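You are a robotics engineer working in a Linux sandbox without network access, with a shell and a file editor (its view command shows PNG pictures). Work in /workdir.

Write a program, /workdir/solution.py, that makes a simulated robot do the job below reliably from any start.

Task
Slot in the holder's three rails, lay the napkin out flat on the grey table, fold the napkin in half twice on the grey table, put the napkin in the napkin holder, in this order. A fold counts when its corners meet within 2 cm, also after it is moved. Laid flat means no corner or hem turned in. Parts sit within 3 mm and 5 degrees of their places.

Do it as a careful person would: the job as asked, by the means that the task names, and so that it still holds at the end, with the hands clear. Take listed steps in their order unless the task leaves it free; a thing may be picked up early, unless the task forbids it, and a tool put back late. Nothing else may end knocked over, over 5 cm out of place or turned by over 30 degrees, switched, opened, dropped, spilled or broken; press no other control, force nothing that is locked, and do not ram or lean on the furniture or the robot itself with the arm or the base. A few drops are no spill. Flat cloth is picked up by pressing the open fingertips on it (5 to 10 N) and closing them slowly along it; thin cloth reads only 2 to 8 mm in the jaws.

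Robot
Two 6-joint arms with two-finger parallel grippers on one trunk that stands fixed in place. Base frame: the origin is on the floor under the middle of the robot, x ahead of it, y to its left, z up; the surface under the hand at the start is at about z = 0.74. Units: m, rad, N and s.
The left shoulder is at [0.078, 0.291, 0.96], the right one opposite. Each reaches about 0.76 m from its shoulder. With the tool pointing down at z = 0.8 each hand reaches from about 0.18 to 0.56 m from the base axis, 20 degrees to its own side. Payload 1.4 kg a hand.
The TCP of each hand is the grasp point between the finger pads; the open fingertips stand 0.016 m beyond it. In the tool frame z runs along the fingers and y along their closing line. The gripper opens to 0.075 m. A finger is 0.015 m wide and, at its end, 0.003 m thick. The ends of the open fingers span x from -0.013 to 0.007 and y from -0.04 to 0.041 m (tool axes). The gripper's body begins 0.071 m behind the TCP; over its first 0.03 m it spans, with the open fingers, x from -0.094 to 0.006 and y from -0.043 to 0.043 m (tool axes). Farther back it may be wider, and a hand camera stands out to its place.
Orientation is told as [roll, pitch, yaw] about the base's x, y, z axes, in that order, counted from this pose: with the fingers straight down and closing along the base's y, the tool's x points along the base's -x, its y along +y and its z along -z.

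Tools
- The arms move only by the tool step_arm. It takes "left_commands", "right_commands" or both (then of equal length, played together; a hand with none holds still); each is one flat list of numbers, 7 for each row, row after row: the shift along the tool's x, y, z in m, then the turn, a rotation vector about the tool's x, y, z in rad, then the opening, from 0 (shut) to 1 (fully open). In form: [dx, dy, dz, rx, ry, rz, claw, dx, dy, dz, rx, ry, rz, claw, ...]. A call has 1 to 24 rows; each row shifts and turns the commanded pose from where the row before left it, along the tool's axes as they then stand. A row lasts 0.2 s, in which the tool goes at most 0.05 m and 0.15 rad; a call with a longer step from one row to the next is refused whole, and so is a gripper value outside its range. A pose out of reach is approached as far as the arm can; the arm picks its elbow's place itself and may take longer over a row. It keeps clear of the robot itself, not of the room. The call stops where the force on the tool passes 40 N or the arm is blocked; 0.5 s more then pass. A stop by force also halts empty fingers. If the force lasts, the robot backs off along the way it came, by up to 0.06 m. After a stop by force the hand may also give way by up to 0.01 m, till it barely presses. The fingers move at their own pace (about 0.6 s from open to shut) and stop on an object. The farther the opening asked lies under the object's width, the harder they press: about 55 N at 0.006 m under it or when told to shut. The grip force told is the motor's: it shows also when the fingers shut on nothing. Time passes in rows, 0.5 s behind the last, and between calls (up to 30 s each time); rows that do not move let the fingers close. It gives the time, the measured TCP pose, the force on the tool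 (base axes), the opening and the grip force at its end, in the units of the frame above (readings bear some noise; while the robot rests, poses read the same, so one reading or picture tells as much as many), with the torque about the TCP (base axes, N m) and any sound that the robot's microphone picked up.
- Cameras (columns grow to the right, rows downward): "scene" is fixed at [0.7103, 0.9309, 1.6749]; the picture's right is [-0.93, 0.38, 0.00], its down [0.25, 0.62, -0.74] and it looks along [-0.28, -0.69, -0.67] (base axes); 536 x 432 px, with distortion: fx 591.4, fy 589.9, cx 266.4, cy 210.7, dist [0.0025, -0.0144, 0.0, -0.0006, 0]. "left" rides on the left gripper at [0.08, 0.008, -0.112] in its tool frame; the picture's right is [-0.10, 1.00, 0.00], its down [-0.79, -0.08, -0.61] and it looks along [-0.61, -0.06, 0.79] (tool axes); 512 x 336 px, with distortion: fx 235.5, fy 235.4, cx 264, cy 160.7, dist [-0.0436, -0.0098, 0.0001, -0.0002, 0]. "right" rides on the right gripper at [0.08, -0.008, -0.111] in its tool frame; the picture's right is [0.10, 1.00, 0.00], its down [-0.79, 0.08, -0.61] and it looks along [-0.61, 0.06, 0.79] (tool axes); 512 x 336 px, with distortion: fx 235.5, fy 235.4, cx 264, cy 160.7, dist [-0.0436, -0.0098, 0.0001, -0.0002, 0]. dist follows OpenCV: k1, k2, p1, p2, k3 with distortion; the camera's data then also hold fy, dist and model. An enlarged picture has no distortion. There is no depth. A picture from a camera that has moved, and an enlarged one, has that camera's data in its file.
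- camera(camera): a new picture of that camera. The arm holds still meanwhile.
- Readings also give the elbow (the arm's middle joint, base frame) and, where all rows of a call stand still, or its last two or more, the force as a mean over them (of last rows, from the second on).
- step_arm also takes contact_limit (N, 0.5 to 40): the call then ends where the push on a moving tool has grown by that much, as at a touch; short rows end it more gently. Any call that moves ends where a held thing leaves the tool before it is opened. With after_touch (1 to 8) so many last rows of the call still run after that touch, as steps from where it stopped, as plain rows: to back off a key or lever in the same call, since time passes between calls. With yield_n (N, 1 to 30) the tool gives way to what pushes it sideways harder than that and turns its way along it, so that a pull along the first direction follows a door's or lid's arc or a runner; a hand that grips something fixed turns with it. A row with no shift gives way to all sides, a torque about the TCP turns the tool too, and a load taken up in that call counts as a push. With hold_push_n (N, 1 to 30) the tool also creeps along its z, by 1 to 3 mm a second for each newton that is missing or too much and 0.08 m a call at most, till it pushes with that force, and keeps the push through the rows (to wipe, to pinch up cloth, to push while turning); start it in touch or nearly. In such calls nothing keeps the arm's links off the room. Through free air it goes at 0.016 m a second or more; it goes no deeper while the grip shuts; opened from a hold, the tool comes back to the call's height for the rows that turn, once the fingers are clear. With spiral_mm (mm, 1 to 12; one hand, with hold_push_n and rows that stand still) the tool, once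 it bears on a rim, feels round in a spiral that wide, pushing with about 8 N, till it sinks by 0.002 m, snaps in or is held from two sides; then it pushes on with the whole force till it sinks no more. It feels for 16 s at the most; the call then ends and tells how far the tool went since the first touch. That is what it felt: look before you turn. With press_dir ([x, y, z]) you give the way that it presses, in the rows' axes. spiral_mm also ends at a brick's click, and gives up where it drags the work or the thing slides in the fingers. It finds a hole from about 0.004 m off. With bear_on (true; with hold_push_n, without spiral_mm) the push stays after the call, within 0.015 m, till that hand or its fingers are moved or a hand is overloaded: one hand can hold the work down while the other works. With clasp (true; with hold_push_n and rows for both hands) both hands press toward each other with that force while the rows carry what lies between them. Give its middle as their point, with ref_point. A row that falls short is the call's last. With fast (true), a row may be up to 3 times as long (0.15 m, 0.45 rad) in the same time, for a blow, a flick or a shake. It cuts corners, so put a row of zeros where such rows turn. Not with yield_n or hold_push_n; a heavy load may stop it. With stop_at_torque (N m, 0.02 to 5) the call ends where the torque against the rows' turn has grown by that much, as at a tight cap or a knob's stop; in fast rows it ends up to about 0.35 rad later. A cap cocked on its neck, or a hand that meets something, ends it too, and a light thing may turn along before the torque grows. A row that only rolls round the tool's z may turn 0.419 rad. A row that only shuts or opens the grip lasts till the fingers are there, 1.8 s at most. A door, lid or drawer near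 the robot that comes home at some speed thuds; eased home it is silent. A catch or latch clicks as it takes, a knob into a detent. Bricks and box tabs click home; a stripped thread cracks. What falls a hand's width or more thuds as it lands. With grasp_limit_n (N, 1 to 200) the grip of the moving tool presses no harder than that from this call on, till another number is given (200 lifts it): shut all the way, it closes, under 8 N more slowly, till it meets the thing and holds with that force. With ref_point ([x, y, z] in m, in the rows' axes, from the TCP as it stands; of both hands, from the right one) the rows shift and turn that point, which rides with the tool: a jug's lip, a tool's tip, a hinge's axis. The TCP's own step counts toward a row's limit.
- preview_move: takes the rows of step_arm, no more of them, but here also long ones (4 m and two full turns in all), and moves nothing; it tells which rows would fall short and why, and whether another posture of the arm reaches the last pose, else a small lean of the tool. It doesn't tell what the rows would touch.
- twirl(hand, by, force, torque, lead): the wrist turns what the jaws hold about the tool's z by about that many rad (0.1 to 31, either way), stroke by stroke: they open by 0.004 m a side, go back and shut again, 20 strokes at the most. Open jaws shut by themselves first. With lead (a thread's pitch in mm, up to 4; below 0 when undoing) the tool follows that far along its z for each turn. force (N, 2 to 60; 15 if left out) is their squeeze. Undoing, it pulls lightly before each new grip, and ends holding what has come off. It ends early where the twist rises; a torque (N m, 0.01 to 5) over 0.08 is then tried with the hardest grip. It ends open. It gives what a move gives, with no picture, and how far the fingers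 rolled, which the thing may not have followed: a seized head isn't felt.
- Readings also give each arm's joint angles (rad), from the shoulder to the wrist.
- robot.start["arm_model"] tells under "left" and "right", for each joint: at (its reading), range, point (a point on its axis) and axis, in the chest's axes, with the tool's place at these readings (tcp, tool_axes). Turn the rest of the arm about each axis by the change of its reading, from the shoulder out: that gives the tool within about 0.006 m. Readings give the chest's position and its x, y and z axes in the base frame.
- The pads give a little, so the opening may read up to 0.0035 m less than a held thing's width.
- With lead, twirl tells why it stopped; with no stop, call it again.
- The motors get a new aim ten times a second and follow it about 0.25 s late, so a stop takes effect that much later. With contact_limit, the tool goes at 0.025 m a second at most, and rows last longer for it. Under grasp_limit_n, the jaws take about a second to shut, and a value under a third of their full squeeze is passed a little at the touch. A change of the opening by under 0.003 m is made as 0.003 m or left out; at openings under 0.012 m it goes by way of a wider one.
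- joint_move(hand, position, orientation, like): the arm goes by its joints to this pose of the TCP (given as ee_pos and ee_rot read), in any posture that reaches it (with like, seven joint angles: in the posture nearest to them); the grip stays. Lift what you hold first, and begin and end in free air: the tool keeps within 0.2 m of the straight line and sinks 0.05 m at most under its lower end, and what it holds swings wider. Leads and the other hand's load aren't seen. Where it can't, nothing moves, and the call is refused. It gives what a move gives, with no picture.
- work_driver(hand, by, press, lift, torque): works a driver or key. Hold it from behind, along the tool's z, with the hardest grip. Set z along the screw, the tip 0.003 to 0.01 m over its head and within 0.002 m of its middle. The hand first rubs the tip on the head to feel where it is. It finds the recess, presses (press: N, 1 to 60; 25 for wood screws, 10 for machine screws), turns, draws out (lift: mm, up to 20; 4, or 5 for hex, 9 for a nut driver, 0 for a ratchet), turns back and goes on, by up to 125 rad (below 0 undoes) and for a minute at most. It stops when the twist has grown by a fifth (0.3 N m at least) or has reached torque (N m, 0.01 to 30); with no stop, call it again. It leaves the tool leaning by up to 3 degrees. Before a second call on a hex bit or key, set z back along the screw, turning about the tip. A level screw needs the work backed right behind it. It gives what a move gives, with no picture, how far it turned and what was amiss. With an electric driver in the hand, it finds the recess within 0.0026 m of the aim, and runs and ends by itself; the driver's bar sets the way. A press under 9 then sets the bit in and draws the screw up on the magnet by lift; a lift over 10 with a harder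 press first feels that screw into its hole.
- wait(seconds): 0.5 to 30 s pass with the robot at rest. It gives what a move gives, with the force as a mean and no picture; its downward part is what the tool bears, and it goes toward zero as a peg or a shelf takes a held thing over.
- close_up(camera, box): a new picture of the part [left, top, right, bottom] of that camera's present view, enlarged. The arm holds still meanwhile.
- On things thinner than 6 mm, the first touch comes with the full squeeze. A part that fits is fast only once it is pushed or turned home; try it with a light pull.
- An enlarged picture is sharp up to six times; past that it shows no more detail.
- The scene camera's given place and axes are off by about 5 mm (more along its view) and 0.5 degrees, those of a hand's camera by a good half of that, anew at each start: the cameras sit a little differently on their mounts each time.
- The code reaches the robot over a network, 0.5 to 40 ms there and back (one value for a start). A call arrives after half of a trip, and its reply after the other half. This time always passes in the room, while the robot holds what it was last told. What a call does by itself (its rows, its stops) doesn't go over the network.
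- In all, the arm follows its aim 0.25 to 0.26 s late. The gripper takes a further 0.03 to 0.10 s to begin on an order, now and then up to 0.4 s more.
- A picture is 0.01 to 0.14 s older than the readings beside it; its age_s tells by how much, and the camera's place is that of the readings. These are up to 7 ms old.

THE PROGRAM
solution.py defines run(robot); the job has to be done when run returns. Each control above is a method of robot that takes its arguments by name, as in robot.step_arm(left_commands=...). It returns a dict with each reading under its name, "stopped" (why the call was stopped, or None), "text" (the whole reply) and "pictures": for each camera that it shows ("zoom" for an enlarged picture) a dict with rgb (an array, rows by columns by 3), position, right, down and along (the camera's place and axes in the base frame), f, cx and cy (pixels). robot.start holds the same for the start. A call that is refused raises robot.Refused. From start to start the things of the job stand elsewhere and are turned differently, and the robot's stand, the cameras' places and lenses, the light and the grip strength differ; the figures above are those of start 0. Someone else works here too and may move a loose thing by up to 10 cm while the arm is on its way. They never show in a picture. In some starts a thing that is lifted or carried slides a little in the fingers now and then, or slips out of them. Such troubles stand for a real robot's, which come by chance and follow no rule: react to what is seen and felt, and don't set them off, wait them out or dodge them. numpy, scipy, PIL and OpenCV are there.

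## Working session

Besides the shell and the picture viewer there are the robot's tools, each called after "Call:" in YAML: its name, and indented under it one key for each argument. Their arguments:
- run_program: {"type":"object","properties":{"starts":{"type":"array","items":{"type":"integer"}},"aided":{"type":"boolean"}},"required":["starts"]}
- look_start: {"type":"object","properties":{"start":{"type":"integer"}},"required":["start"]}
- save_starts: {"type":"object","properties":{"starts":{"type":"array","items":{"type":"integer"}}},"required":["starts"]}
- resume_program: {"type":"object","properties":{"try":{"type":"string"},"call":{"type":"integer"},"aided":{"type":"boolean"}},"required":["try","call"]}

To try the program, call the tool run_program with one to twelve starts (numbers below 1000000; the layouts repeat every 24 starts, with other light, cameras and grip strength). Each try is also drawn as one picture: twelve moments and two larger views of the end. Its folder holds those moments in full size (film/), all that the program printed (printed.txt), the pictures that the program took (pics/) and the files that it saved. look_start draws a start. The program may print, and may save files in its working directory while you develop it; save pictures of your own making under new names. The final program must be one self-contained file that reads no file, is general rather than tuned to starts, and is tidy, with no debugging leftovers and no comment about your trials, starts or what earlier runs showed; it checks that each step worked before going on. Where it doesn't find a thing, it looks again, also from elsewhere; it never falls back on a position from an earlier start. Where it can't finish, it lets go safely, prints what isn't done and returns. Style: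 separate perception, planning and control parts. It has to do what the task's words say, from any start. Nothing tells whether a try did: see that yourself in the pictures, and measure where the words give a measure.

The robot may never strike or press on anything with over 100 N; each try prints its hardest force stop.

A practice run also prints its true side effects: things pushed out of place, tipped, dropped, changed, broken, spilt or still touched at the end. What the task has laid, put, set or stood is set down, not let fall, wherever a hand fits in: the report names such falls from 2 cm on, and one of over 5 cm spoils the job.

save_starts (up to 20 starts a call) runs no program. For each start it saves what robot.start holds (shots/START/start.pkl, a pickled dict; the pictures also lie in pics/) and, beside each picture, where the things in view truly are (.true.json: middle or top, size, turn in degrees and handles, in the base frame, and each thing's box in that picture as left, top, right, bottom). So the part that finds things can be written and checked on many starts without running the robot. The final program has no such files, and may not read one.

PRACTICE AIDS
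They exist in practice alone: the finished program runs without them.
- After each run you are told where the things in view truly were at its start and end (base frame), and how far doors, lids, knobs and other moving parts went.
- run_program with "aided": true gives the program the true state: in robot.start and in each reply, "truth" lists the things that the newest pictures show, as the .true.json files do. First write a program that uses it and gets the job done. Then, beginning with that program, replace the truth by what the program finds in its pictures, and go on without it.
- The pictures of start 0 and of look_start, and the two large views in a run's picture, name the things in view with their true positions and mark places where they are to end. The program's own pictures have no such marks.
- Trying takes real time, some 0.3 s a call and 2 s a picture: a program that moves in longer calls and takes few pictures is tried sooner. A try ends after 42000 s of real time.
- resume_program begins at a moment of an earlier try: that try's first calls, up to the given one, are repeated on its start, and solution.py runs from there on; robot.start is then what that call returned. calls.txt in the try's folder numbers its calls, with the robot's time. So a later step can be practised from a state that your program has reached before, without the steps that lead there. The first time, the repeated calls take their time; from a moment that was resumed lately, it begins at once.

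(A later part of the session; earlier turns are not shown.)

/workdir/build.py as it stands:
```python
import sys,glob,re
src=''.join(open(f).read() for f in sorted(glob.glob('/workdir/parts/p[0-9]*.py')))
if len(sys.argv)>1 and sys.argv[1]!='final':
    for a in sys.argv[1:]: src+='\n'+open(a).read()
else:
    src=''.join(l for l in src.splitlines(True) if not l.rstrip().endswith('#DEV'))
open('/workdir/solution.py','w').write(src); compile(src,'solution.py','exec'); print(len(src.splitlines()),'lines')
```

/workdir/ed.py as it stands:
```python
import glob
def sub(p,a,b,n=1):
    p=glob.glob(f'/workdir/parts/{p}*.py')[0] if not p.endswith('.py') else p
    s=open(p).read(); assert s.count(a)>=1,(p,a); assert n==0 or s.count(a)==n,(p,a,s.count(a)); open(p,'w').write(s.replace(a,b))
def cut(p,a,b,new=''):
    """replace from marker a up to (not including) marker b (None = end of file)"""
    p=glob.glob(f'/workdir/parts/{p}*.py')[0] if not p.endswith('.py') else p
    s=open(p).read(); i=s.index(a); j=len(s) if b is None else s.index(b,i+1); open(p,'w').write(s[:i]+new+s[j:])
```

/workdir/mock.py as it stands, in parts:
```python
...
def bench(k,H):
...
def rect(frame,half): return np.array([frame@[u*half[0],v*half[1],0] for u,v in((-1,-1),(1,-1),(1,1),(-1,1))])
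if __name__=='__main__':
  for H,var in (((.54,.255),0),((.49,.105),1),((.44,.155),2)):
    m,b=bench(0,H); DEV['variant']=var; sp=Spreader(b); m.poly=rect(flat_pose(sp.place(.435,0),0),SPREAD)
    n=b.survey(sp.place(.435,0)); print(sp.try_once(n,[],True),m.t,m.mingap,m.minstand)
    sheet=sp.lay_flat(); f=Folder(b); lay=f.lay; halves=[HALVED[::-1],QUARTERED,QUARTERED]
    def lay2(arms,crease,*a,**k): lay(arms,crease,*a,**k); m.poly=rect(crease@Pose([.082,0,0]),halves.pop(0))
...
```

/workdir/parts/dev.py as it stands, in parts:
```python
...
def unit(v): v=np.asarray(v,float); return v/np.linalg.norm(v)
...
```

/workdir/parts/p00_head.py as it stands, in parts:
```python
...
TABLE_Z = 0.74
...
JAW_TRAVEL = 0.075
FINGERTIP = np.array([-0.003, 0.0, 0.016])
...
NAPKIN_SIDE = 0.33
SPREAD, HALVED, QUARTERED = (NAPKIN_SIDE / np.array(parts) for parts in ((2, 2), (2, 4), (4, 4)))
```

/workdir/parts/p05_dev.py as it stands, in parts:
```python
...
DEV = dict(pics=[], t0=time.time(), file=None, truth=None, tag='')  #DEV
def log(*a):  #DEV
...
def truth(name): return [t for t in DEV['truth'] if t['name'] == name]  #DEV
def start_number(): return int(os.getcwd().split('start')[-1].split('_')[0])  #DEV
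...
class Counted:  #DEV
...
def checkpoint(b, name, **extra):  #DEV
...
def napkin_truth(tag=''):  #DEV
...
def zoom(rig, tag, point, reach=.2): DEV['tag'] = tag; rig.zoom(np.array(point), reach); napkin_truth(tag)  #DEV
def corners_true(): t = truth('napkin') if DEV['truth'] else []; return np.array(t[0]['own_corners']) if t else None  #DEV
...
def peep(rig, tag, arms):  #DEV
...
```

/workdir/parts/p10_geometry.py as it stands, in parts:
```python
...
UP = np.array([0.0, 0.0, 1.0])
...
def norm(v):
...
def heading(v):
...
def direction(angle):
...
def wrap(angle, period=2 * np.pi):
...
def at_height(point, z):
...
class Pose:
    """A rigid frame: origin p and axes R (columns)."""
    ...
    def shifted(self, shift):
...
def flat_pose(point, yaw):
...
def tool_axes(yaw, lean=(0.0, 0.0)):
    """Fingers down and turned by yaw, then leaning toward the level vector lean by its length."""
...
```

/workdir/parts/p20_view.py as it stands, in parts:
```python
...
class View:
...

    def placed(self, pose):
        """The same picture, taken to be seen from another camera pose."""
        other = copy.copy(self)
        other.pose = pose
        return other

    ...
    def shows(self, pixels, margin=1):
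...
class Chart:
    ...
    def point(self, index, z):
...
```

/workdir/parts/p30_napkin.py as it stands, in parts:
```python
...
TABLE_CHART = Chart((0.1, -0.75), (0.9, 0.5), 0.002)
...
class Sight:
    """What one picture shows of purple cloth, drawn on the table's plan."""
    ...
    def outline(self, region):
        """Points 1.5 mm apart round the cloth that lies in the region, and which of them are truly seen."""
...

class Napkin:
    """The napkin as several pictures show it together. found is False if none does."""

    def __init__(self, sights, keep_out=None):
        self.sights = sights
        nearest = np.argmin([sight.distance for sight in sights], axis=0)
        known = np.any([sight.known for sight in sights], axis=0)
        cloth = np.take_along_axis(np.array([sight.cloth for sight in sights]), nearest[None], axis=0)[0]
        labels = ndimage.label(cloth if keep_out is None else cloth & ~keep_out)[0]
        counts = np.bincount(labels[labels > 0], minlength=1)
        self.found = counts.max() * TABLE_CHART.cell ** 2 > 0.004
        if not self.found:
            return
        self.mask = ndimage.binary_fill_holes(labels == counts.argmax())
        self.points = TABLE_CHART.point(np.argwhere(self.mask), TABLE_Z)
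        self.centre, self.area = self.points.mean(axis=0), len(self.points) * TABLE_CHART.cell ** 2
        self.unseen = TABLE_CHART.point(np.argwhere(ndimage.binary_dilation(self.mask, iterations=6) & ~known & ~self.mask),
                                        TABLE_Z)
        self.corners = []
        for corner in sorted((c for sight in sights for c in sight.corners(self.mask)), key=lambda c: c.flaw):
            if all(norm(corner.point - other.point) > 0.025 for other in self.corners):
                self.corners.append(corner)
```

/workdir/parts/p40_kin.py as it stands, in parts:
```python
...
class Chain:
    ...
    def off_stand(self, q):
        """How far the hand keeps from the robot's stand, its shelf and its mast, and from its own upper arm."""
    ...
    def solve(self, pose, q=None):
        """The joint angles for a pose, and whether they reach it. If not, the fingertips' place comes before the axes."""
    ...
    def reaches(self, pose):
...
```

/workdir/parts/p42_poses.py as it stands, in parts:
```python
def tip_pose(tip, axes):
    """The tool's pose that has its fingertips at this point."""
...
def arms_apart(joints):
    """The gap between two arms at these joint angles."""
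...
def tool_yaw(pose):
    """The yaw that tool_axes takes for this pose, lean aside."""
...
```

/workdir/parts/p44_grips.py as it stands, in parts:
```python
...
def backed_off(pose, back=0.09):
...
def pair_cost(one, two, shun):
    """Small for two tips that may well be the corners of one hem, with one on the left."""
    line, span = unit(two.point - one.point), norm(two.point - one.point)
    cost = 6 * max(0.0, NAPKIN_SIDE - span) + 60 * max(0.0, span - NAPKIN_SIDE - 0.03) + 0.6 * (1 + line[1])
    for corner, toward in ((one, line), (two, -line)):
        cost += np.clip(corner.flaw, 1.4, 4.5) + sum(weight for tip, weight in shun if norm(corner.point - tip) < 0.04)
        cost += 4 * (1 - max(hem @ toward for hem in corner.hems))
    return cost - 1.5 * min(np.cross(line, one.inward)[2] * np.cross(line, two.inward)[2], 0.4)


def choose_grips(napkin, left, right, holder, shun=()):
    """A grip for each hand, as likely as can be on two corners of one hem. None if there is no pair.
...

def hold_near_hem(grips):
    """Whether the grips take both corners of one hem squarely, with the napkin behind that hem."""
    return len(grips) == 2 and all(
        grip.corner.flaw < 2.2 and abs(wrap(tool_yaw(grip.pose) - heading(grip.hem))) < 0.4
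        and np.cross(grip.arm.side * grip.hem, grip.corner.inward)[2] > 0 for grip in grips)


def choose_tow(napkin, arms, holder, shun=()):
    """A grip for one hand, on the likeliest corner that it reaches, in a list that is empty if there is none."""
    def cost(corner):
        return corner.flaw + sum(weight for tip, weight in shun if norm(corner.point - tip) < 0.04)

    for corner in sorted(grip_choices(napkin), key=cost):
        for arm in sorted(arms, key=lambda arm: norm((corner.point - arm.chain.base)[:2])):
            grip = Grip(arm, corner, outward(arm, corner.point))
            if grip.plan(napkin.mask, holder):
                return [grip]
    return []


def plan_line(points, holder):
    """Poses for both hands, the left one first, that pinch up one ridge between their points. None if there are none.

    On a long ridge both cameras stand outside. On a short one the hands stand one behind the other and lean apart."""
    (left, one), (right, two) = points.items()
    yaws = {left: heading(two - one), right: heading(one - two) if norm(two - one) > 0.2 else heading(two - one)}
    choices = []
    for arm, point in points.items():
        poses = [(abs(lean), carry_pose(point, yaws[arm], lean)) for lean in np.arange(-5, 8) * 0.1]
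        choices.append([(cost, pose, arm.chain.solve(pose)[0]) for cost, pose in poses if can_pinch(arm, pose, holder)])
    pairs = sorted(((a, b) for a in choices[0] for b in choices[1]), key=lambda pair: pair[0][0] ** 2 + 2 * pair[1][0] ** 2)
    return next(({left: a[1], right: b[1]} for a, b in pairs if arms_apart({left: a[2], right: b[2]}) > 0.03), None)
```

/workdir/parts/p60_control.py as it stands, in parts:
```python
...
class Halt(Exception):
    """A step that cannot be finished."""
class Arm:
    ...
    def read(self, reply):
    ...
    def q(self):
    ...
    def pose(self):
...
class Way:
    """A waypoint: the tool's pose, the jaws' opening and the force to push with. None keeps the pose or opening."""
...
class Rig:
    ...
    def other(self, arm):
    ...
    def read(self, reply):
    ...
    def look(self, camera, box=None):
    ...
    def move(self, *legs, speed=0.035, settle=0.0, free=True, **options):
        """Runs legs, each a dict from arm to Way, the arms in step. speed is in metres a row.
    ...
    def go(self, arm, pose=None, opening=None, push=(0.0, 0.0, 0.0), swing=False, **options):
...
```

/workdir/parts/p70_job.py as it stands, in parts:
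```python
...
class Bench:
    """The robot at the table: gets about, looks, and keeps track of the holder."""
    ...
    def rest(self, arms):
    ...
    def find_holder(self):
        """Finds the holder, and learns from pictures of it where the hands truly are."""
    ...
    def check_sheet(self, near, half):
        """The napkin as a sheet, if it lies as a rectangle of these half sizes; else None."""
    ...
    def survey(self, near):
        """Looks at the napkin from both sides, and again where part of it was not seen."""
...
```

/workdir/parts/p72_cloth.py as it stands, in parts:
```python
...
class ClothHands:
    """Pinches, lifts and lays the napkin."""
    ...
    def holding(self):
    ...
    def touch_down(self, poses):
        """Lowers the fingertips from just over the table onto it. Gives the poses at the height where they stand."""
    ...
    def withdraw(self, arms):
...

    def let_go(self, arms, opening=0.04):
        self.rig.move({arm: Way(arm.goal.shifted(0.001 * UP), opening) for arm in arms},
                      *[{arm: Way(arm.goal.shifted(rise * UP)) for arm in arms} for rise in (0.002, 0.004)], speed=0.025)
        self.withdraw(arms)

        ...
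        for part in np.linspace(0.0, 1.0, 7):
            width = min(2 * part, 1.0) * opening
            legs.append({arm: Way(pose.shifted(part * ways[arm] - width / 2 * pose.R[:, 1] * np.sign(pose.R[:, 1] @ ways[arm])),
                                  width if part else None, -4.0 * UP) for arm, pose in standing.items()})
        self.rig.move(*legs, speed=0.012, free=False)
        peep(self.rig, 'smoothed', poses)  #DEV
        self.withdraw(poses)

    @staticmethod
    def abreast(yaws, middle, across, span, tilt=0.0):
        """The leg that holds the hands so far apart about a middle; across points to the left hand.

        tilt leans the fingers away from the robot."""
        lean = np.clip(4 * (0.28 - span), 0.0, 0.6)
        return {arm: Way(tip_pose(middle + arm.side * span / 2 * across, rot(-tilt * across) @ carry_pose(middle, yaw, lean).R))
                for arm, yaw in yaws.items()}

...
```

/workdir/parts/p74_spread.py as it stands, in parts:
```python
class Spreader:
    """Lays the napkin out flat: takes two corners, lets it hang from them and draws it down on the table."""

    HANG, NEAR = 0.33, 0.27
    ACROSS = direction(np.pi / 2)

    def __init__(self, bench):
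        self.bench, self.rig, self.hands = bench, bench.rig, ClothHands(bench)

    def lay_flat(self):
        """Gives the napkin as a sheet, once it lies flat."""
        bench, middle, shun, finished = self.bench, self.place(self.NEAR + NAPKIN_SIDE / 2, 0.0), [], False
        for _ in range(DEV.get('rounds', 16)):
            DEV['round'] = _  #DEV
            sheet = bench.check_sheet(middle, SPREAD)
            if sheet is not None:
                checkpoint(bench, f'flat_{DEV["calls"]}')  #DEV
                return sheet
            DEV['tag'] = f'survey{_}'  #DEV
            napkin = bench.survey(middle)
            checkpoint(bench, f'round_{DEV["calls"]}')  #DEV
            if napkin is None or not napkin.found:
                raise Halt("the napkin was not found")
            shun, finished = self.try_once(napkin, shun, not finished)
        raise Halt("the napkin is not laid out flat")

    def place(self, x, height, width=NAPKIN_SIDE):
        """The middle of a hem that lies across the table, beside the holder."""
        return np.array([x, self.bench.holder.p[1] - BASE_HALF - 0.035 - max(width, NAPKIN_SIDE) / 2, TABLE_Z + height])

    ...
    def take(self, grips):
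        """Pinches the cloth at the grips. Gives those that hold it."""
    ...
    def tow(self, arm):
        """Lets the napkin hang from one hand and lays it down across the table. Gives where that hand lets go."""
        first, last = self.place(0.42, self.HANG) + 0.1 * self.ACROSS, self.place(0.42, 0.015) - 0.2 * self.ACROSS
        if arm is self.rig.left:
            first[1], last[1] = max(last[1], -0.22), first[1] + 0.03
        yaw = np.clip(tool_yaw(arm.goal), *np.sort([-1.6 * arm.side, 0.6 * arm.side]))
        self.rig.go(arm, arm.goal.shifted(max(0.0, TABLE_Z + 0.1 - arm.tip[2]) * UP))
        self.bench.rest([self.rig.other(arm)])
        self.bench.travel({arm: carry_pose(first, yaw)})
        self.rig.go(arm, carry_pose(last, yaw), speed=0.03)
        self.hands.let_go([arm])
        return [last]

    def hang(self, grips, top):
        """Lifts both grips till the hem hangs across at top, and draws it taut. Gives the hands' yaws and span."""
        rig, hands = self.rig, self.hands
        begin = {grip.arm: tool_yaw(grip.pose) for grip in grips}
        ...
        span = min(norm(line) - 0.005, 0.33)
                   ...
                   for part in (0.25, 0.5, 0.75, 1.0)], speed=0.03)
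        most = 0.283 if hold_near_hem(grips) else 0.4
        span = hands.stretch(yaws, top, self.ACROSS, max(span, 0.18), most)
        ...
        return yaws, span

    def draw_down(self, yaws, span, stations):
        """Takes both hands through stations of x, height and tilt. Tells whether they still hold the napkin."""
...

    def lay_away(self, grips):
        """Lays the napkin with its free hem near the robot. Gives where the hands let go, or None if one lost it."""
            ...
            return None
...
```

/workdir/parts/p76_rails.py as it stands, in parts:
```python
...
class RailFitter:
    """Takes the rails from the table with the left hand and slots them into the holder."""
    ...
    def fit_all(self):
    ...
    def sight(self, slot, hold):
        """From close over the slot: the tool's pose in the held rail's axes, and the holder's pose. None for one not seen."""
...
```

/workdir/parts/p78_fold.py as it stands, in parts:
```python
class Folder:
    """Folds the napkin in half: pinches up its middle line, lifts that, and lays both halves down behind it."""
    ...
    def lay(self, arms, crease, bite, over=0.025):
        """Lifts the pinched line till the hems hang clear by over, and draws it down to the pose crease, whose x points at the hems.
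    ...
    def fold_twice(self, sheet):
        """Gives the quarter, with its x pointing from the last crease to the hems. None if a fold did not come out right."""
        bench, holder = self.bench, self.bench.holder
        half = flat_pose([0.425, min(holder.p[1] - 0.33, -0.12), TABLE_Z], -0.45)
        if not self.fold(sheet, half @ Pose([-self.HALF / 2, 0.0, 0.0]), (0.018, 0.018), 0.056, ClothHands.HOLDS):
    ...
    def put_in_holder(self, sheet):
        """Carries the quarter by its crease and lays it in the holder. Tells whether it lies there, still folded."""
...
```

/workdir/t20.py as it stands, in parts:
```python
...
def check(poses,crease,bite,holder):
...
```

View /workdir/view/a.png

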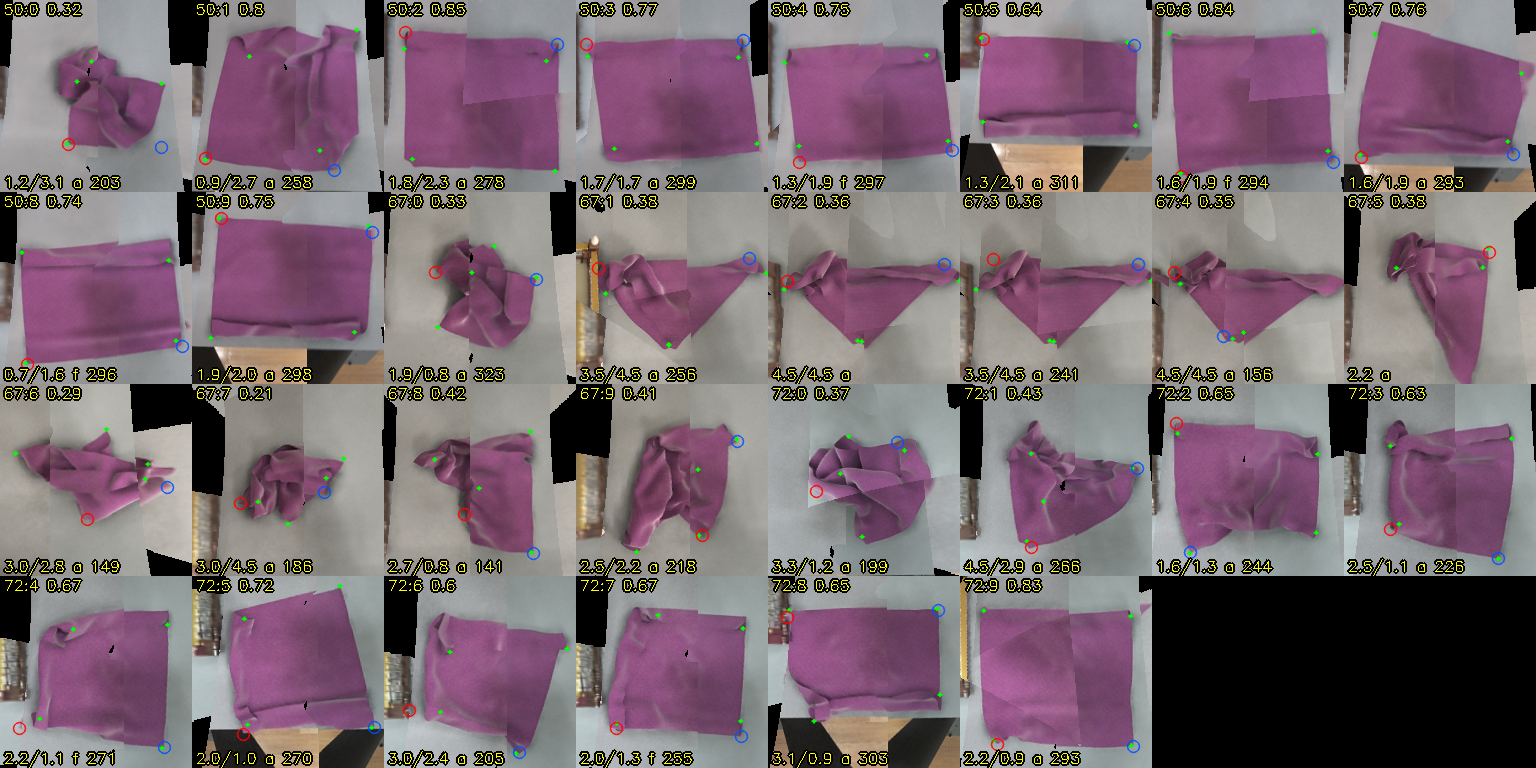

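```bash
cd /workdir && cat t20.py; cat > t25.py <<'EOF'
from mock import *
for H in ((.54,.305),(.54,.205),(.49,.105)):
    m,b=bench(0,H); sp=Spreader(b); yaws={a:-a.side*np.pi/2 for a in b.arms}; print('H',H)
    for x,h in ((.19,.26),(.21,.26),(.21,.3),(.23,.33),(.3,.17),(.52,.02),(.55,.015),(.58,0),(.61,0),(.64,0),(.62,.33),(.66,.3),(.68,.26),(.71,.26),(.4,.05),(.36,.02),(.32,.012),(.27,0),(.24,0)):
        out=[]
        for a in b.arms:
            ok=[]
            for t in np.arange(-1.1,1.31,.1):
                p=ClothHands.abreast(yaws,sp.place(x,h),sp.ACROSS,.3,t)[a].pose; q,r=a.chain.solve(p)
                if r and a.chain.off_stand(q)>.015: ok.append(t)
            out.append(f'{a.name[0]} {min(ok):.1f}..{max(ok):.1f}' if ok else a.name[0]+' none')
        print(f' ({x},{h})',*out,end=' |')
    print()
EOF
python3 t25.py | grep -v "cal chi"
```

```text
from lib import *
s,t=shot(0); L,R=Arm('left',s),Arm('right',s)
HALF=.164
def stations(crease,bite,T=.6):
    free=HALF-bite
    st=lambda b,h,t: crease@Pose([bite+b,0,h],rot([0,-t*T,0]))
    return [st(free+.045,free+.04,.6),st(free+.045,free+.015,.6),st(free-.025,free-.025,.6),st(.012,.025,1),st(-.003,.012,1),st(-bite-.01,.022,1),st(-bite-.02,.08,.6)]
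def check(poses,crease,bite,holder):
    tips=[p@FINGERTIP for p in poses.values()]
    across=heading(tips[0]-tips[1])+np.pi/2
    line=flat_pose(np.mean(tips,0),crease.yaw+wrap(across-crease.yaw,np.pi))
    out=[]
    for f in stations(crease,bite):
        qs={}; e=[]
        for a,p in poses.items():
            P=f@line.inverse()@p; q,_=a.chain.solve(P); qs[a]=q; g=a.chain.forward(q)
            e.append([norm(g@FINGERTIP-P@FINGERTIP),g.gap(P)[1],-a.chain.off_stand(q),-off_holder(a,q,holder)])
        out.append(np.r_[np.max(e,0),-arms_apart(qs)])
    return np.max(out,0)*[1,1,-1,-1,-1]
for H in ((.49,.105),(.54,.155),(.44,.155),(.54,.205),(.54,.305)):
    holder=flat_pose([*H,TABLE_Z],0)
    for yaw in (-.2,-.3,-.45):
      for x in (.40,.425):
        y=min(H[1]-.145-(.165*np.cos(yaw)-.0825*np.sin(yaw)),-.12)
        half=flat_pose([x,y,TABLE_Z],yaw); crease=half@Pose([-.0825,0,0])
        yc=H[1]-.162-.165
        p1=plan_line({L:np.array([.43,yc+.147,TABLE_Z]),R:np.array([.43,yc-.147,TABLE_Z])},holder)
        p2=plan_line({L:half@[-.0625,0,0],R:half@[.0425,0,0]},holder)
        print(H,yaw,x,round(y,3),'F1',check(p1,crease,.028,holder).round(3) if p1 else None,'minx',round((half@[-.0825,-.165,0])[0],3),
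          'F2',[round(float(np.arccos(-p.R[2,2])),1) for p in p2.values()] if p2 else None, check(p2,flat_pose([.34,min(H[1]-.26,-.05),TABLE_Z],0),.037,holder).round(3) if p2 else '')
H (0.54, 0.305)
 (0.19,0.26) l 0.0..0.6 r 0.0..0.7 | (0.21,0.26) l 0.0..0.7 r 0.0..0.9 | (0.21,0.3) l 0.3..0.7 r 0.3..1.0 | (0.23,0.33) l 0.5..0.9 r 0.5..1.3 | (0.3,0.17) l -0.3..1.3 r -0.4..1.3 | (0.52,0.02) l 0.0..1.3 r -0.1..1.3 | (0.55,0.015) l 0.1..1.3 r 0.0..1.3 | (0.58,0) l 0.2..1.3 r 0.1..1.3 | (0.61,0) l 0.3..1.3 r 0.2..1.3 | (0.64,0) l 0.4..1.3 r 0.3..1.3 | (0.62,0.33) l 0.8..1.3 r 0.7..1.3 | (0.66,0.3) l 0.9..1.3 r 0.8..1.3 | (0.68,0.26) l 0.8..1.3 r 0.8..1.3 | (0.71,0.26) l 1.0..1.3 r 0.9..1.3 | (0.4,0.05) l -0.4..1.2 r -0.4..1.1 | (0.36,0.02) l -0.6..1.0 r -0.6..1.0 | (0.32,0.012) l -0.7..0.8 r -0.7..0.8 | (0.27,0) l -0.8..0.4 r -0.9..0.4 | (0.24,0) l -0.9..0.1 r -1.0..0.1 |
H (0.54, 0.205)
 (0.19,0.26) l 0.1..0.5 r 0.2..0.6 | (0.21,0.26) l 0.1..0.6 r 0.1..0.8 | (0.21,0.3) l 0.4..0.6 r 0.4..0.8 | (0.23,0.33) l 0.6..0.8 r 0.5..1.0 | (0.3,0.17) l -0.2..1.3 r -0.4..1.0 | (0.52,0.02) l 0.2..1.3 r -0.2..1.2 | (0.55,0.015) l 0.3..1.3 r -0.1..1.2 | (0.58,0) l 0.4..1.3 r 0.0..1.3 | (0.61,0) l 0.5..1.3 r 0.1..1.3 | (0.64,0) l 0.7..1.3 r 0.3..1.3 | (0.62,0.33) l 1.0..1.3 r 0.7..1.3 | (0.66,0.3) l 1.1..1.3 r 0.7..1.3 | (0.68,0.26) l 1.1..1.3 r 0.7..1.3 | (0.71,0.26) l 1.2..1.3 r 0.8..1.3 | (0.4,0.05) l -0.2..1.2 r -0.5..1.0 | (0.36,0.02) l -0.4..1.1 r -0.6..0.9 | (0.32,0.012) l -0.5..0.8 r -0.8..0.6 | (0.27,0) l -0.7..0.4 r -1.0..0.4 | (0.24,0) l -0.8..0.1 r -1.0..0.1 |
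H (0.49, 0.105)
 (0.19,0.26) l 0.5..0.5 r 0.3..0.3 | (0.21,0.26) l 0.5..0.6 r 0.2..0.5 | (0.21,0.3) l none r 0.4..0.5 | (0.23,0.33) l none r 0.5..0.6 | (0.3,0.17) l 0.1..1.3 r -0.4..0.9 | (0.52,0.02) l 0.5..1.3 r -0.2..1.1 | (0.55,0.015) l 0.7..1.3 r -0.1..1.2 | (0.58,0) l 0.8..1.3 r 0.0..1.2 | (0.61,0) l 1.0..1.3 r 0.1..1.3 | (0.64,0) l 1.2..1.3 r 0.2..1.3 | (0.62,0.33) l 1.3..1.3 r 0.6..1.3 | (0.66,0.3) l none r 0.7..1.3 | (0.68,0.26) l none r 0.7..1.3 | (0.71,0.26) l none r 0.8..1.3 | (0.4,0.05) l 0.1..1.3 r -0.5..1.0 | (0.36,0.02) l -0.1..1.1 r -0.7..0.8 | (0.32,0.012) l -0.2..0.8 r -0.8..0.6 | (0.27,0) l -0.4..0.4 r -1.0..0.3 | (0.24,0) l -0.5..0.1 r -1.1..0.1 |
```

```bash
cd /workdir && cat > t26.py <<'EOF'
exec(open('t20.py').read().split('for H in')[0])
for H in ((.49,.105),(.54,.155),(.44,.155),(.54,.305)):
    holder=flat_pose([*H,TABLE_Z],0); yc=H[1]-.18-.165
    p1=plan_line({L:np.array([.44,yc+.147,TABLE_Z]),R:np.array([.44,yc-.147,TABLE_Z])},holder)
    for yaw in (-.45,-.6,-.8):
      for x in (.42,.44):
        ey=.165*np.cos(yaw)-.0825*np.sin(yaw); ex=.0825*np.cos(yaw)-.165*np.sin(yaw); y=min(H[1]-.15-ey,-.1)
        half=flat_pose([x,y,TABLE_Z],yaw); crease=half@Pose([-.0825,0,0]); n=[]
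        for d in ((0,0,0),(.02,0,0),(0,.02,0),(0,-.02,0),(0,0,.1),(.02,-.02,.1)):
            h=flat_pose(half.p+[d[0],d[1],0],yaw+d[2]); p=plan_line({L:h@[-.0625,0,0],R:h@[.0425,0,0]},holder); n.append('/'.join(f'{np.arccos(-q.R[2,2])*10:.0f}' for q in p.values()) if p else '-')
            if d==(0,0,0): p2=p
        print(H,yaw,x,round(y,3),'F1',check(p1,crease,.028,holder).round(3) if p1 else None,'minx',round(x-ex,3),'F2',*n, check(p2,flat_pose([.34,min(H[1]-.27,-.05),TABLE_Z],0),.037,holder).round(3) if p2 else '')
EOF
time python3 t26.py
```

```text
(0.49, 0.105) -0.45 0.42 -0.229 F1 [ 0.     0.426  0.008 -0.008  0.138] minx 0.274 F2 6/3 6/3 6/3 6/3 6/3 - [0.    0.002 0.055 0.01  0.032]
(0.49, 0.105) -0.45 0.44 -0.229 F1 [ 0.     0.496  0.018 -0.008  0.138] minx 0.294 F2 6/3 - 6/3 7/3 - - [0.    0.002 0.055 0.01  0.032]
(0.49, 0.105) -0.6 0.42 -0.228 F1 [ 0.     0.544  0.004 -0.011  0.138] minx 0.259 F2 6/3 6/3 6/3 6/3 6/3 6/3 [0.    0.002 0.055 0.01  0.032]
(0.49, 0.105) -0.6 0.44 -0.228 F1 [ 0.     0.623  0.009 -0.011  0.138] minx 0.279 F2 6/3 - 6/3 6/3 6/3 - [0.    0.002 0.055 0.01  0.032]
(0.49, 0.105) -0.8 0.42 -0.219 F1 [ 0.     0.693 -0.002 -0.011  0.133] minx 0.244 F2 6/3 6/3 6/3 6/3 6/3 6/3 [0.    0.002 0.055 0.01  0.032]
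(0.49, 0.105) -0.8 0.44 -0.219 F1 [ 0.     0.792  0.005 -0.011  0.132] minx 0.264 F2 6/3 6/3 6/3 6/3 6/3 6/3 [0.    0.002 0.055 0.01  0.032]
(0.54, 0.155) -0.45 0.42 -0.179 F1 [0.    0.344 0.008 0.009 0.115] minx 0.274 F2 6/3 6/3 6/3 6/3 6/3 - [0.    0.    0.055 0.048 0.032]
(0.54, 0.155) -0.45 0.44 -0.179 F1 [0.    0.407 0.018 0.006 0.115] minx 0.294 F2 6/3 - - 6/3 - - [0.    0.    0.055 0.048 0.032]
(0.54, 0.155) -0.6 0.42 -0.178 F1 [ 0.     0.424  0.004 -0.001  0.115] minx 0.259 F2 6/3 6/3 6/3 6/3 6/3 6/3 [0.    0.    0.055 0.048 0.032]
(0.54, 0.155) -0.6 0.44 -0.178 F1 [ 0.     0.491  0.009 -0.006  0.115] minx 0.279 F2 6/3 - 6/3 6/3 6/3 - [0.    0.    0.055 0.048 0.032]
(0.54, 0.155) -0.8 0.42 -0.169 F1 [ 0.     0.516 -0.002 -0.01   0.111] minx 0.244 F2 6/3 6/3 6/3 6/3 6/3 6/3 [0.    0.    0.055 0.048 0.032]
(0.54, 0.155) -0.8 0.44 -0.169 F1 [ 0.     0.591  0.005 -0.01   0.11 ] minx 0.264 F2 6/3 6/3 6/3 6/3 6/3 6/3 [0.    0.    0.055 0.048 0.032]
(0.44, 0.155) -0.45 0.42 -0.179 F1 [ 0.     0.344  0.008 -0.001  0.115] minx 0.274 F2 6/3 6/3 6/3 6/3 6/3 - [ 0.     0.     0.055 -0.005  0.032]
(0.44, 0.155) -0.45 0.44 -0.179 F1 [ 0.     0.407  0.018 -0.001  0.115] minx 0.294 F2 6/3 - - 6/3 - - [ 0.     0.     0.055 -0.005  0.032]
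(0.44, 0.155) -0.6 0.42 -0.178 F1 [ 0.     0.424  0.004 -0.006  0.115] minx 0.259 F2 6/3 6/3 6/3 6/3 6/3 6/3 [ 0.     0.     0.055 -0.005  0.032]
(0.44, 0.155) -0.6 0.44 -0.178 F1 [ 0.     0.491  0.009 -0.006  0.115] minx 0.279 F2 6/3 - 6/3 6/3 6/3 - [ 0.     0.     0.055 -0.005  0.032]
(0.44, 0.155) -0.8 0.42 -0.169 F1 [ 0.     0.516 -0.002 -0.01   0.111] minx 0.244 F2 6/3 6/3 6/3 6/3 6/3 6/3 [ 0.     0.     0.055 -0.005  0.032]
(0.44, 0.155) -0.8 0.44 -0.169 F1 [ 0.     0.591  0.005 -0.01   0.11 ] minx 0.264 F2 6/3 6/3 6/3 6/3 6/3 6/3 [ 0.     0.     0.055 -0.005  0.032]
(0.54, 0.305) -0.45 0.42 -0.1 F1 [0.    0.18  0.008 0.058 0.104] minx 0.274 F2 6/3 - 6/3 6/3 - - [0.    0.028 0.055 0.052 0.032]
(0.54, 0.305) -0.45 0.44 -0.1 F1 [0.    0.24  0.018 0.057 0.104] minx 0.294 F2 - - - - - - 
(0.54, 0.305) -0.6 0.42 -0.1 F1 [0.    0.241 0.004 0.057 0.104] minx 0.259 F2 6/3 6/3 6/3 6/3 6/3 - [0.    0.028 0.055 0.052 0.032]
(0.54, 0.305) -0.6 0.44 -0.1 F1 [0.    0.303 0.009 0.057 0.104] minx 0.279 F2 6/3 - - 6/3 - - [0.    0.028 0.055 0.052 0.032]
(0.54, 0.305) -0.8 0.42 -0.1 F1 [ 0.     0.323 -0.002  0.051  0.1  ] minx 0.244 F2 6/3 6/3 6/3 6/3 6/3 6/3 [0.    0.028 0.055 0.052 0.032]
(0.54, 0.305) -0.8 0.44 -0.1 F1 [0.    0.388 0.005 0.049 0.099] minx 0.264 F2 6/3 6/3 6/3 6/3 6/3 - [0.    0.028 0.055 0.052 0.032]
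real	0m8.079s
user	0m8.211s
sys	0m0.048s
```

```bash
cd /workdir && cp -r parts parts_039 && python3 - <<'EOF'
from ed import *
sub('p44','''    return next(({left: a[1], right: b[1]} for a, b in pairs if arms_apart({left: a[2], right: b[2]}) > 0.03), None)
''','''    return next(({left: a[1], right: b[1]} for gap in (0.03, 0.022, 0.014) for a, b in pairs
                 if arms_apart({left: a[2], right: b[2]}) > gap), None)
''')
sub('p78','flat_pose([0.425, min(holder.p[1] - 0.33, -0.12), TABLE_Z], -0.45)','flat_pose([0.415, min(holder.p[1] - 0.34, -0.14), TABLE_Z], -0.55)')
cut('p44','def hold_near_hem','def choose_tow','''def hold_hem(grips):
    """Whether the grips take two corners squarely."""
    return all(grip.at_corner and abs(wrap(tool_yaw(grip.pose) - heading(grip.hem))) < 0.4 for grip in grips)


def trails_near(grips, napkin):
    """Whether the napkin lies on the robot's side of the hands, once these stand abreast."""
    return np.cross(grips[1].point - grips[0].point, napkin.centre - grips[0].point)[2] < 0


''')
cut('p72','    def let_go','    @staticmethod','''    def let_go(self, arms, opening=0.022):
        self.rig.move({arm: Way(backed_off(arm.goal, 0.001), opening) for arm in arms},
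                      *[{arm: Way(backed_off(arm.goal, back)) for arm in arms} for back in (0.002, 0.004, 0.035)], speed=0.015)
        self.withdraw(arms)

    def draw(self, poses, shifts):
        """Presses the shut fingertips on the cloth at these poses and draws it along the table."""
        self.rig.move({arm: Way(pose.shifted(0.015 * UP), 0.003) for arm, pose in poses.items()}, speed=0.02, settle=0.002)
        standing = self.touch_down(poses)
        self.rig.move({arm: Way(pose, push=-3.0 * UP) for arm, pose in standing.items()}, free=False); peep(self.rig, 'pressed', poses)  #DEV
        log('  slips', {a.name: ((a.tip - p @ FINGERTIP) * 1000).round(1).tolist() for a, p in poses.items()})  #DEV
        self.rig.move(*[{arm: Way(pose.shifted(part * shifts[arm]), push=part * unit(shifts[arm]) - 3.0 * UP) for arm, pose in standing.items()}
                        for part in (0.0, 1.0)], speed=0.012, free=False)
        peep(self.rig, 'drawn', poses)  #DEV
        self.withdraw(poses)

''')
sub('p74','''    HANG, NEAR = 0.33, 0.27
''','''    HANG, NEAR, TAB = 0.33, 0.27, 0.014
''')
sub('p74','BASE_HALF - 0.035 - max','BASE_HALF - 0.045 - max')
cut('p74','    def lay_flat','    def place','''    def lay_flat(self):
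        """Gives the napkin as a sheet, once it lies flat."""
        bench, middle, shun, stuck = self.bench, self.place(self.NEAR + NAPKIN_SIDE / 2, 0.0), [], 0
        for _ in range(self.ROUNDS):
            DEV['round'] = _  #DEV
            sheet = bench.check_sheet(middle, SPREAD)
            if sheet is not None:
                checkpoint(bench, f'flat_{DEV["calls"]}')  #DEV
                return sheet
            DEV['tag'] = f'survey{_}'  #DEV
            napkin = bench.survey(middle)
            checkpoint(bench, f'round_{DEV["calls"]}')  #DEV
            if napkin is None or not napkin.found:
                raise Halt("the napkin was not found")
            stuck = (stuck + 1) % 5 if napkin.area < 0.7 * NAPKIN_SIDE ** 2 else 1
            log(f'AREA {napkin.area / NAPKIN_SIDE ** 2:.2f}')  #DEV
            shun = self.try_once(napkin, shun, afresh=stuck == 0)
        raise Halt("the napkin is not laid out flat")

''')
sub('p74','''    ACROSS = direction(np.pi / 2)
''','''    ACROSS = direction(np.pi / 2)
    ROUNDS = 40
''')
sub('p74','most = 0.283 if hold_near_hem(grips) else 0.4','most = 0.29 if hold_hem(grips) and span > 0.27 else 0.4')
cut('p74','    def lay_away',None,'''    def lay(self, grips, away):
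        """Draws the hanging napkin down on the table, away from the robot or toward it, so that the tabs land ahead.

        Gives where each hand let go, or None if one lost it."""
        if away:
            end, tilt = min(self.bench.holder.p[0] + 0.02, 0.535).clip(0.51), 0.9
            tilt = DEV['tilt']  #DEV
            top, stations = 0.27, [(0.21, 0.27, 0.3), (0.3, 0.21, 0.4), (end - 0.035, 0.045, tilt), (end, 0.02, tilt), (end - 0.003, 0.011, tilt)]
            if DEV['back']: stations.append((end, 0.011, 0.3))  #DEV
        else:
            top, stations = 0.55, [(0.63, 0.27, 0.8), (0.54, 0.21, 0.6), (0.33, 0.05, -0.5), (0.29, 0.028, -0.6), (0.297, 0.011, -0.6)]
        yaws, span = self.hang(grips, self.place(top, self.HANG))
        if not self.draw_down(yaws, span, stations):
            return None
        peep(self.rig, 'landed', yaws)  #DEV
        ends = {arm: at_height(arm.tip, TABLE_Z) for arm in yaws}
        self.hands.let_go(list(yaws))
        return ends

    def draw_out(self, ends, pleat):
        """Presses on both corners of the far hem, beyond the pleat that the pinches left at the ends, and draws that out."""
        ahead, poses, shifts = direction(0.0), {}, {}
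        for arm, end in ends.items():
            leaning = [tool_axes(-arm.side * np.pi / 2, tilt * ahead) for tilt in np.arange(0.1, 0.95, 0.1)]
            axes = next((axes for axes in leaning if arm.chain.reaches(tip_pose(end + (pleat + 0.015) * ahead, axes))), leaning[-1])
            poses[arm] = tip_pose(end + 0.02 * ahead, axes)
        self.rig.move({arm: Way(pose.shifted(0.05 * UP), JAW_TRAVEL) for arm, pose in poses.items()}, speed=0.025)
        zoom(self.rig, 'z-let', self.place(0.44, 0.0), 0.22)  #DEV
        for arm, end in ends.items():
            DEV['tag'] = 'tab'  #DEV
            corner = find_tip(Sight(self.rig.look(arm.name), TABLE_Z + 0.002), end + 0.02 * ahead, unit(ahead + 0.6 * arm.side * self.ACROSS))
            log('  tab', arm.name, corner is not None and ((corner - end) * 1000).round())  #DEV
            if corner is None or corner[0] < end[0]:
                return
            poses[arm] = tip_pose(corner - 0.009 * ahead - 0.016 * arm.side * self.ACROSS, poses[arm].R)
            shifts[arm] = max(end[0] + pleat + 0.012 - corner[0], 0.012) * ahead + 0.005 * arm.side * self.ACROSS
        self.hands.draw(poses, shifts)

    def try_once(self, napkin, shun, afresh):
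        """Takes the napkin up and lays it down again; afresh, by one corner alone. Gives the tips to shun next."""
        rig, holder = self.rig, self.bench.holder
        grips = not afresh and choose_grips(napkin, rig.left, rig.right, holder, shun) or choose_tow(napkin, self.bench.arms, holder, shun)
        if not grips:
            raise Halt("the napkin lies out of reach")
        away = len(grips) == 2 and trails_near(grips, napkin)
        rng = np.random.default_rng(DEV['calls']); self.TAB = rng.choice([0.006, 0.018]); DEV['tilt'], DEV['back'] = [(.9, 0), (.9, 1), (.5, 0)][rng.integers(3)]  #DEV
        DEV['peep'] = away and hold_hem(grips) and 'judge' in DEV  #DEV
        log('GRIPS', [(g.corner.point[:2].round(3).tolist(), round(g.corner.flaw, 1), round(float(g.cost), 2)) for g in grips], f"away{self.TAB * 1000:.0f}:{DEV['tilt']}{'b' * DEV['back']}" if away else f'toward{self.TAB * 1000:.0f}')  #DEV
        for grip in grips:
            grip.tab = self.TAB * grip.at_corner
        held = self.take(grips)
        ends = self.lay(held, away) if len(held) == 2 else None
        if ends is not None:
            if away and hold_hem(grips):
                self.draw_out(ends, grips[0].opening + self.TAB)
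            return [(end + (0.025 if away else -0.015) * direction(0.0), 2.0) for end in ends.values()]
        if self.hands.holding():
            log('TOW')  #DEV
            self.tow(self.hands.holding()[0])
            return []
        log('TAKE failed')  #DEV
        return shun + [(grip.corner.point, 2.0) for grip in grips]
''')
sub('p74','''Lets the napkin hang from one hand and lays it down across the table. Gives where that hand lets go.''','Lets the napkin hang from one hand and lays it down across the table.')
sub('p74','''        self.hands.let_go([arm])
        return [last]
''','''        self.hands.let_go([arm], 0.04)
''')
sub('p30','''class Napkin:''','''def find_tip(sight, near, toward):
    """The point of the cloth's outline near this place that lies farthest in a direction. None if none shows."""
    points, seen = sight.outline(np.linalg.norm(TABLE_CHART.points(TABLE_Z) - near, axis=-1) < 0.07)
    points = points[seen & (np.linalg.norm(points - near, axis=1) < 0.07)]
    return at_height(points[(points @ toward).argmax()], TABLE_Z) if len(points) > 20 else None


class Napkin:''')
sub('p44','norm(corner.point - tip) < 0.04)','norm(corner.point - tip) < 0.06)',2)
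EOF
cat > exp.py <<'EOF'
def run(robot):
    DEV['limit']=4200; DEV['truth']=robot.start.get('truth'); b=Bench(Counted(robot)); k=start_number(); Spreader.ROUNDS=15
    def judge(b,sheet,layers):
        DEV['peep']=False
        if layers>1:
            DEV['tag']=f'surveyL{layers:.0f}'; b.survey(sheet.frame.p); napkin_truth('surveyed'); return True
        t=truth('napkin')
        if not t: return False
        c=corners_true(); sides=np.linalg.norm(c-np.roll(c,1,0),axis=1)
        return DEV['round']>=9 and t[0]['lies_open']>=.96 and sides.min()>.317
    DEV['judge']=judge
    try:
        b.find_holder(); checkpoint(b,'cal'); RailFitter(b).fit_all(); checkpoint(b,'rails')
        f=Folder(b); q=f.fold_twice(Spreader(b).lay_flat())
        if q is not None: log('DONE',f.put_in_holder(q))
    except KeyboardInterrupt: log('watchdog')
    except Halt as e: log('HALT',e)
    except Exception:
        import traceback; log('ERROR',traceback.format_exc())
EOF
python3 - <<'EOF'
from ed import *
cut('mock.py',"  for H,var in","    sheet=sp.lay_flat()",'''  for H in ((.54,.255),(.49,.105),(.44,.155)):
    m,b=bench(0,H); sp=Spreader(b); m.poly=rect(flat_pose(sp.place(.39,0),0),SPREAD); b.rest(b.arms)
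    for x in (.555,.225):
        n=b.survey(sp.place(.435,0)); print(sp.try_once(n,[(sp.place(x,0)+[0,s*.165,0],5) for s in (-1,1)],False),m.t,m.mingap,m.minstand)
    sp.try_once(n,[],True); m.poly=rect(flat_pose(sp.place(.44,0),0),SPREAD)
''')
EOF
python3 mock.py | grep -v "cal chi\|pressed\|slips\|widths\|re-aim\|stretch\|  over\|  corner" | cut -c1-200
```

```text
GRIPS [([0.227, 0.085], 0.6, 0.0), ([0.226, -0.249], 0.7, 0.0)] toward18
HANG span 0.300 yaws [-1.55  1.56]
[(array([0.2804, 0.0663, 0.74  ]), 2.0), (array([ 0.2809, -0.2307,  0.74  ]), 2.0)] 32.399999999999935 0.0908356729848728 0.05888210962558162
GRIPS [([0.553, 0.083], 0.4, 0.16), ([0.555, -0.247], 0.5, 0.0)] away18:0.9bTraceback (most recent call last):
  File "/workdir/mock.py", line 44, in <module>
    n=b.survey(sp.place(.435,0)); print(sp.try_once(n,[(sp.place(x,0)+[0,s*.165,0],5) for s in (-1,1)],False),m.t,m.mingap,m.minstand)
                                        ~~~~~~~~~~~^^^^^^^^^^^^^^^^^^^^^^^^^^^^^^^^^^^^^^^^^^^^^^^^^^^^^^^^^^
  File "all_parts", line 1941, in try_once
  File "all_parts", line 1895, in lay
AttributeError: 'float' object has no attribute 'clip'
```

```bash
cd /workdir && python3 - <<'EOF'
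from ed import *
sub('p74','min(self.bench.holder.p[0] + 0.02, 0.535).clip(0.51)','np.clip(self.bench.holder.p[0] + 0.02, 0.51, 0.535)')
sub('mock.py',"    for x in (.555,.225):","    do=sp.draw_out\n    def do2(e,p): m.poly=rect(flat_pose(sp.place(list(e.values())[0][0]-.145,0),0),SPREAD); do(e,p)\n    sp.draw_out=do2\n    for x in (.555,.225):")
EOF
python3 mock.py | grep -v "cal chi\|pressed\|slips\|widths\|re-aim\|stretch\|  over\|  corner" | cut -c1-200
```

```text
GRIPS [([0.227, 0.085], 0.6, 0.0), ([0.226, -0.249], 0.7, 0.0)] toward18
HANG span 0.300 yaws [-1.55  1.56]
[(array([0.2804, 0.0663, 0.74  ]), 2.0), (array([ 0.2809, -0.2307,  0.74  ]), 2.0)] 32.399999999999935 0.0908356729848728 0.05888210962558162
GRIPS [([0.553, 0.083], 0.4, 0.16), ([0.555, -0.247], 0.5, 0.0)] away18:0.9b
HANG span 0.310 yaws [-1.57  1.57]
  tab left [17. 12.  0.]
  tab right [20. -6.  0.]
[(array([0.5599, 0.069 , 0.74  ]), 2.0), (array([ 0.5601, -0.2388,  0.74  ]), 2.0)] 69.60000000000032 0.0848478522245201 0.05888210962558162
GRIPS [([0.553, 0.083], 0.4, 0.16)] toward6
TOW
SHEET [440. -81.] -0.0 [330. 331.] corners [2. 1. 1. 2.] rim [1. 1. 1. 1. 1.] unseen 0
FOLD {'left': [0.44, 0.065, 0.74, -1.57, 0.0], 'right': [0.44, -0.229, 0.74, 1.57, 0.0]}
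SHEET [ 417. -134.] 1.02 [330. 165.] corners [2. 1. 2. 2.] rim [1. 1. 1. 1. 1.] unseen 0
FOLD {'left': [0.364, -0.103, 0.74, -0.55, 0.6], 'right': [0.45, -0.161, 0.74, -0.55, 0.3]}
SHEET [426. -37.] -0.0 [162. 163.] corners [1. 2. 1. 1.] rim [1. 1. 1. 1. 1.] unseen 0
198.39999999999773 0.026711238395416722 0.010267175913181069
SHEET [529. 265.] -0.0 [163. 163.] corners [2. 1. 1. 2.] rim [1. 1. 1. 1. 1.] unseen 0
True 233.49999999999616 0.026711238395416722 0.010267175913181069
GRIPS [([0.227, -0.067], 0.5, 0.0), ([0.225, -0.399], 0.5, 0.0)] toward18
HANG span 0.300 yaws [-1.57  1.56]
[(array([ 0.2809, -0.0825,  0.74  ]), 2.0), (array([ 0.2817, -0.3827,  0.74  ]), 2.0)] 32.399999999999935 0.08899823946331384 0.054808788900221665
GRIPS [([0.553, -0.067], 0.4, 0.87), ([0.553, -0.397], 0.5, 0.0)] away18:0.9b
HANG span 0.320 yaws [-1.18  1.57]
  tab left [19. 14.  0.]
  tab right [19.  3.  0.]
[(array([ 0.534 , -0.0807,  0.74  ]), 2.0), (array([ 0.5353, -0.4008,  0.74  ]), 2.0)] 71.00000000000034 0.08899823946331384 0.054808788900221665
GRIPS [([0.553, -0.067], 0.4, 0.0)] toward6
  ROUTE gap -0.009 [0] [['right']]
TOW
  ROUTE gap -0.026 [0] [['left']]
SHEET [ 440. -231.] 0.0 [330. 332.] corners [3. 1. 1. 1.] rim [1. 1. 1. 1. 1.] unseen 0
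FOLD {'left': [0.44, -0.084, 0.74, -1.57, 0.3], 'right': [0.441, -0.38, 0.74, 1.57, 0.0]}
SHEET [ 417. -228.] 1.02 [330. 165.] corners [1. 2. 2. 2.] rim [1. 1. 1. 1. 1.] unseen 0
FOLD {'left': [0.362, -0.196, 0.74, -0.55, 0.6], 'right': [0.449, -0.257, 0.74, -0.55, 0.3]}
SHEET [ 426. -149.] 0.0 [162. 163.] corners [2. 1. 1. 1.] rim [1. 1. 1. 1. 1.] unseen 0
205.0999999999974 -0.0433911903235407 0.003646670646500063
SHEET [480. 117.] 0.0 [162. 163.] corners [1. 1. 1. 2.] rim [1. 1. 1. 1. 1.] unseen 0
True 240.9999999999958 -0.0433911903235407 0.003646670646500063
GRIPS [([0.227, -0.017], 0.6, 0.0), ([0.226, -0.349], 0.7, 0.0)] toward18
HANG span 0.308 yaws [-1.57  1.57]
[(array([ 0.2805, -0.0314,  0.74  ]), 2.0), (array([ 0.2819, -0.3386,  0.74  ]), 2.0)] 32.399999999999935 0.09905606292907193 0.057611501912041556
GRIPS [([0.551, -0.017], 0.7, 0.48), ([0.553, -0.347], 0.5, 0.0)] away18:0.9b
HANG span 0.330 yaws [-1.52  1.57]
  tab left [19. 14.  0.]
  tab right [20. 13.  0.]
[(array([ 0.5345, -0.031 ,  0.74  ]), 2.0), (array([ 0.5354, -0.3605,  0.74  ]), 2.0)] 69.80000000000032 0.09905606292907193 0.057611501912041556
GRIPS [([0.553, -0.347], 0.5, 0.0)] toward6
TOW
SHEET [ 440. -181.] -0.0 [330. 331.] corners [2. 2. 1. 1.] rim [1. 1. 1. 1. 1.] unseen 0
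FOLD {'left': [0.441, -0.034, 0.74, -1.57, 0.1], 'right': [0.44, -0.328, 0.74, 1.57, 0.0]}
SHEET [ 417. -179.] 1.02 [330. 165.] corners [2. 2. 2. 1.] rim [1. 1. 1. 1. 1.] unseen 0
FOLD {'left': [0.363, -0.146, 0.74, -0.55, 0.6], 'right': [0.451, -0.207, 0.74, -0.55, 0.3]}
SHEET [ 426. -101.] -0.0 [162. 163.] corners [1. 1. 1. 1.] rim [1. 1. 1. 1. 1.] unseen 0
198.3999999999977 0.03040438831251908 0.008431968846166059
SHEET [431. 166.] -0.0 [163. 163.] corners [1. 1. 1. 1.] rim [1. 1. 1. 1. 1.] unseen 0
True 231.9999999999962 0.03040438831251908 0.008431968846166059
```

```bash
cd /workdir && python3 - <<'EOF'
from ed import *
sub('p74','''        held = self.take(grips)
''','''        self.bench.rest([rig.other(grips[0].arm)] if len(grips) == 1 else [])
        held = self.take(grips)
''')
EOF
python3 build.py exp.py
```

```text
2376 lines
```

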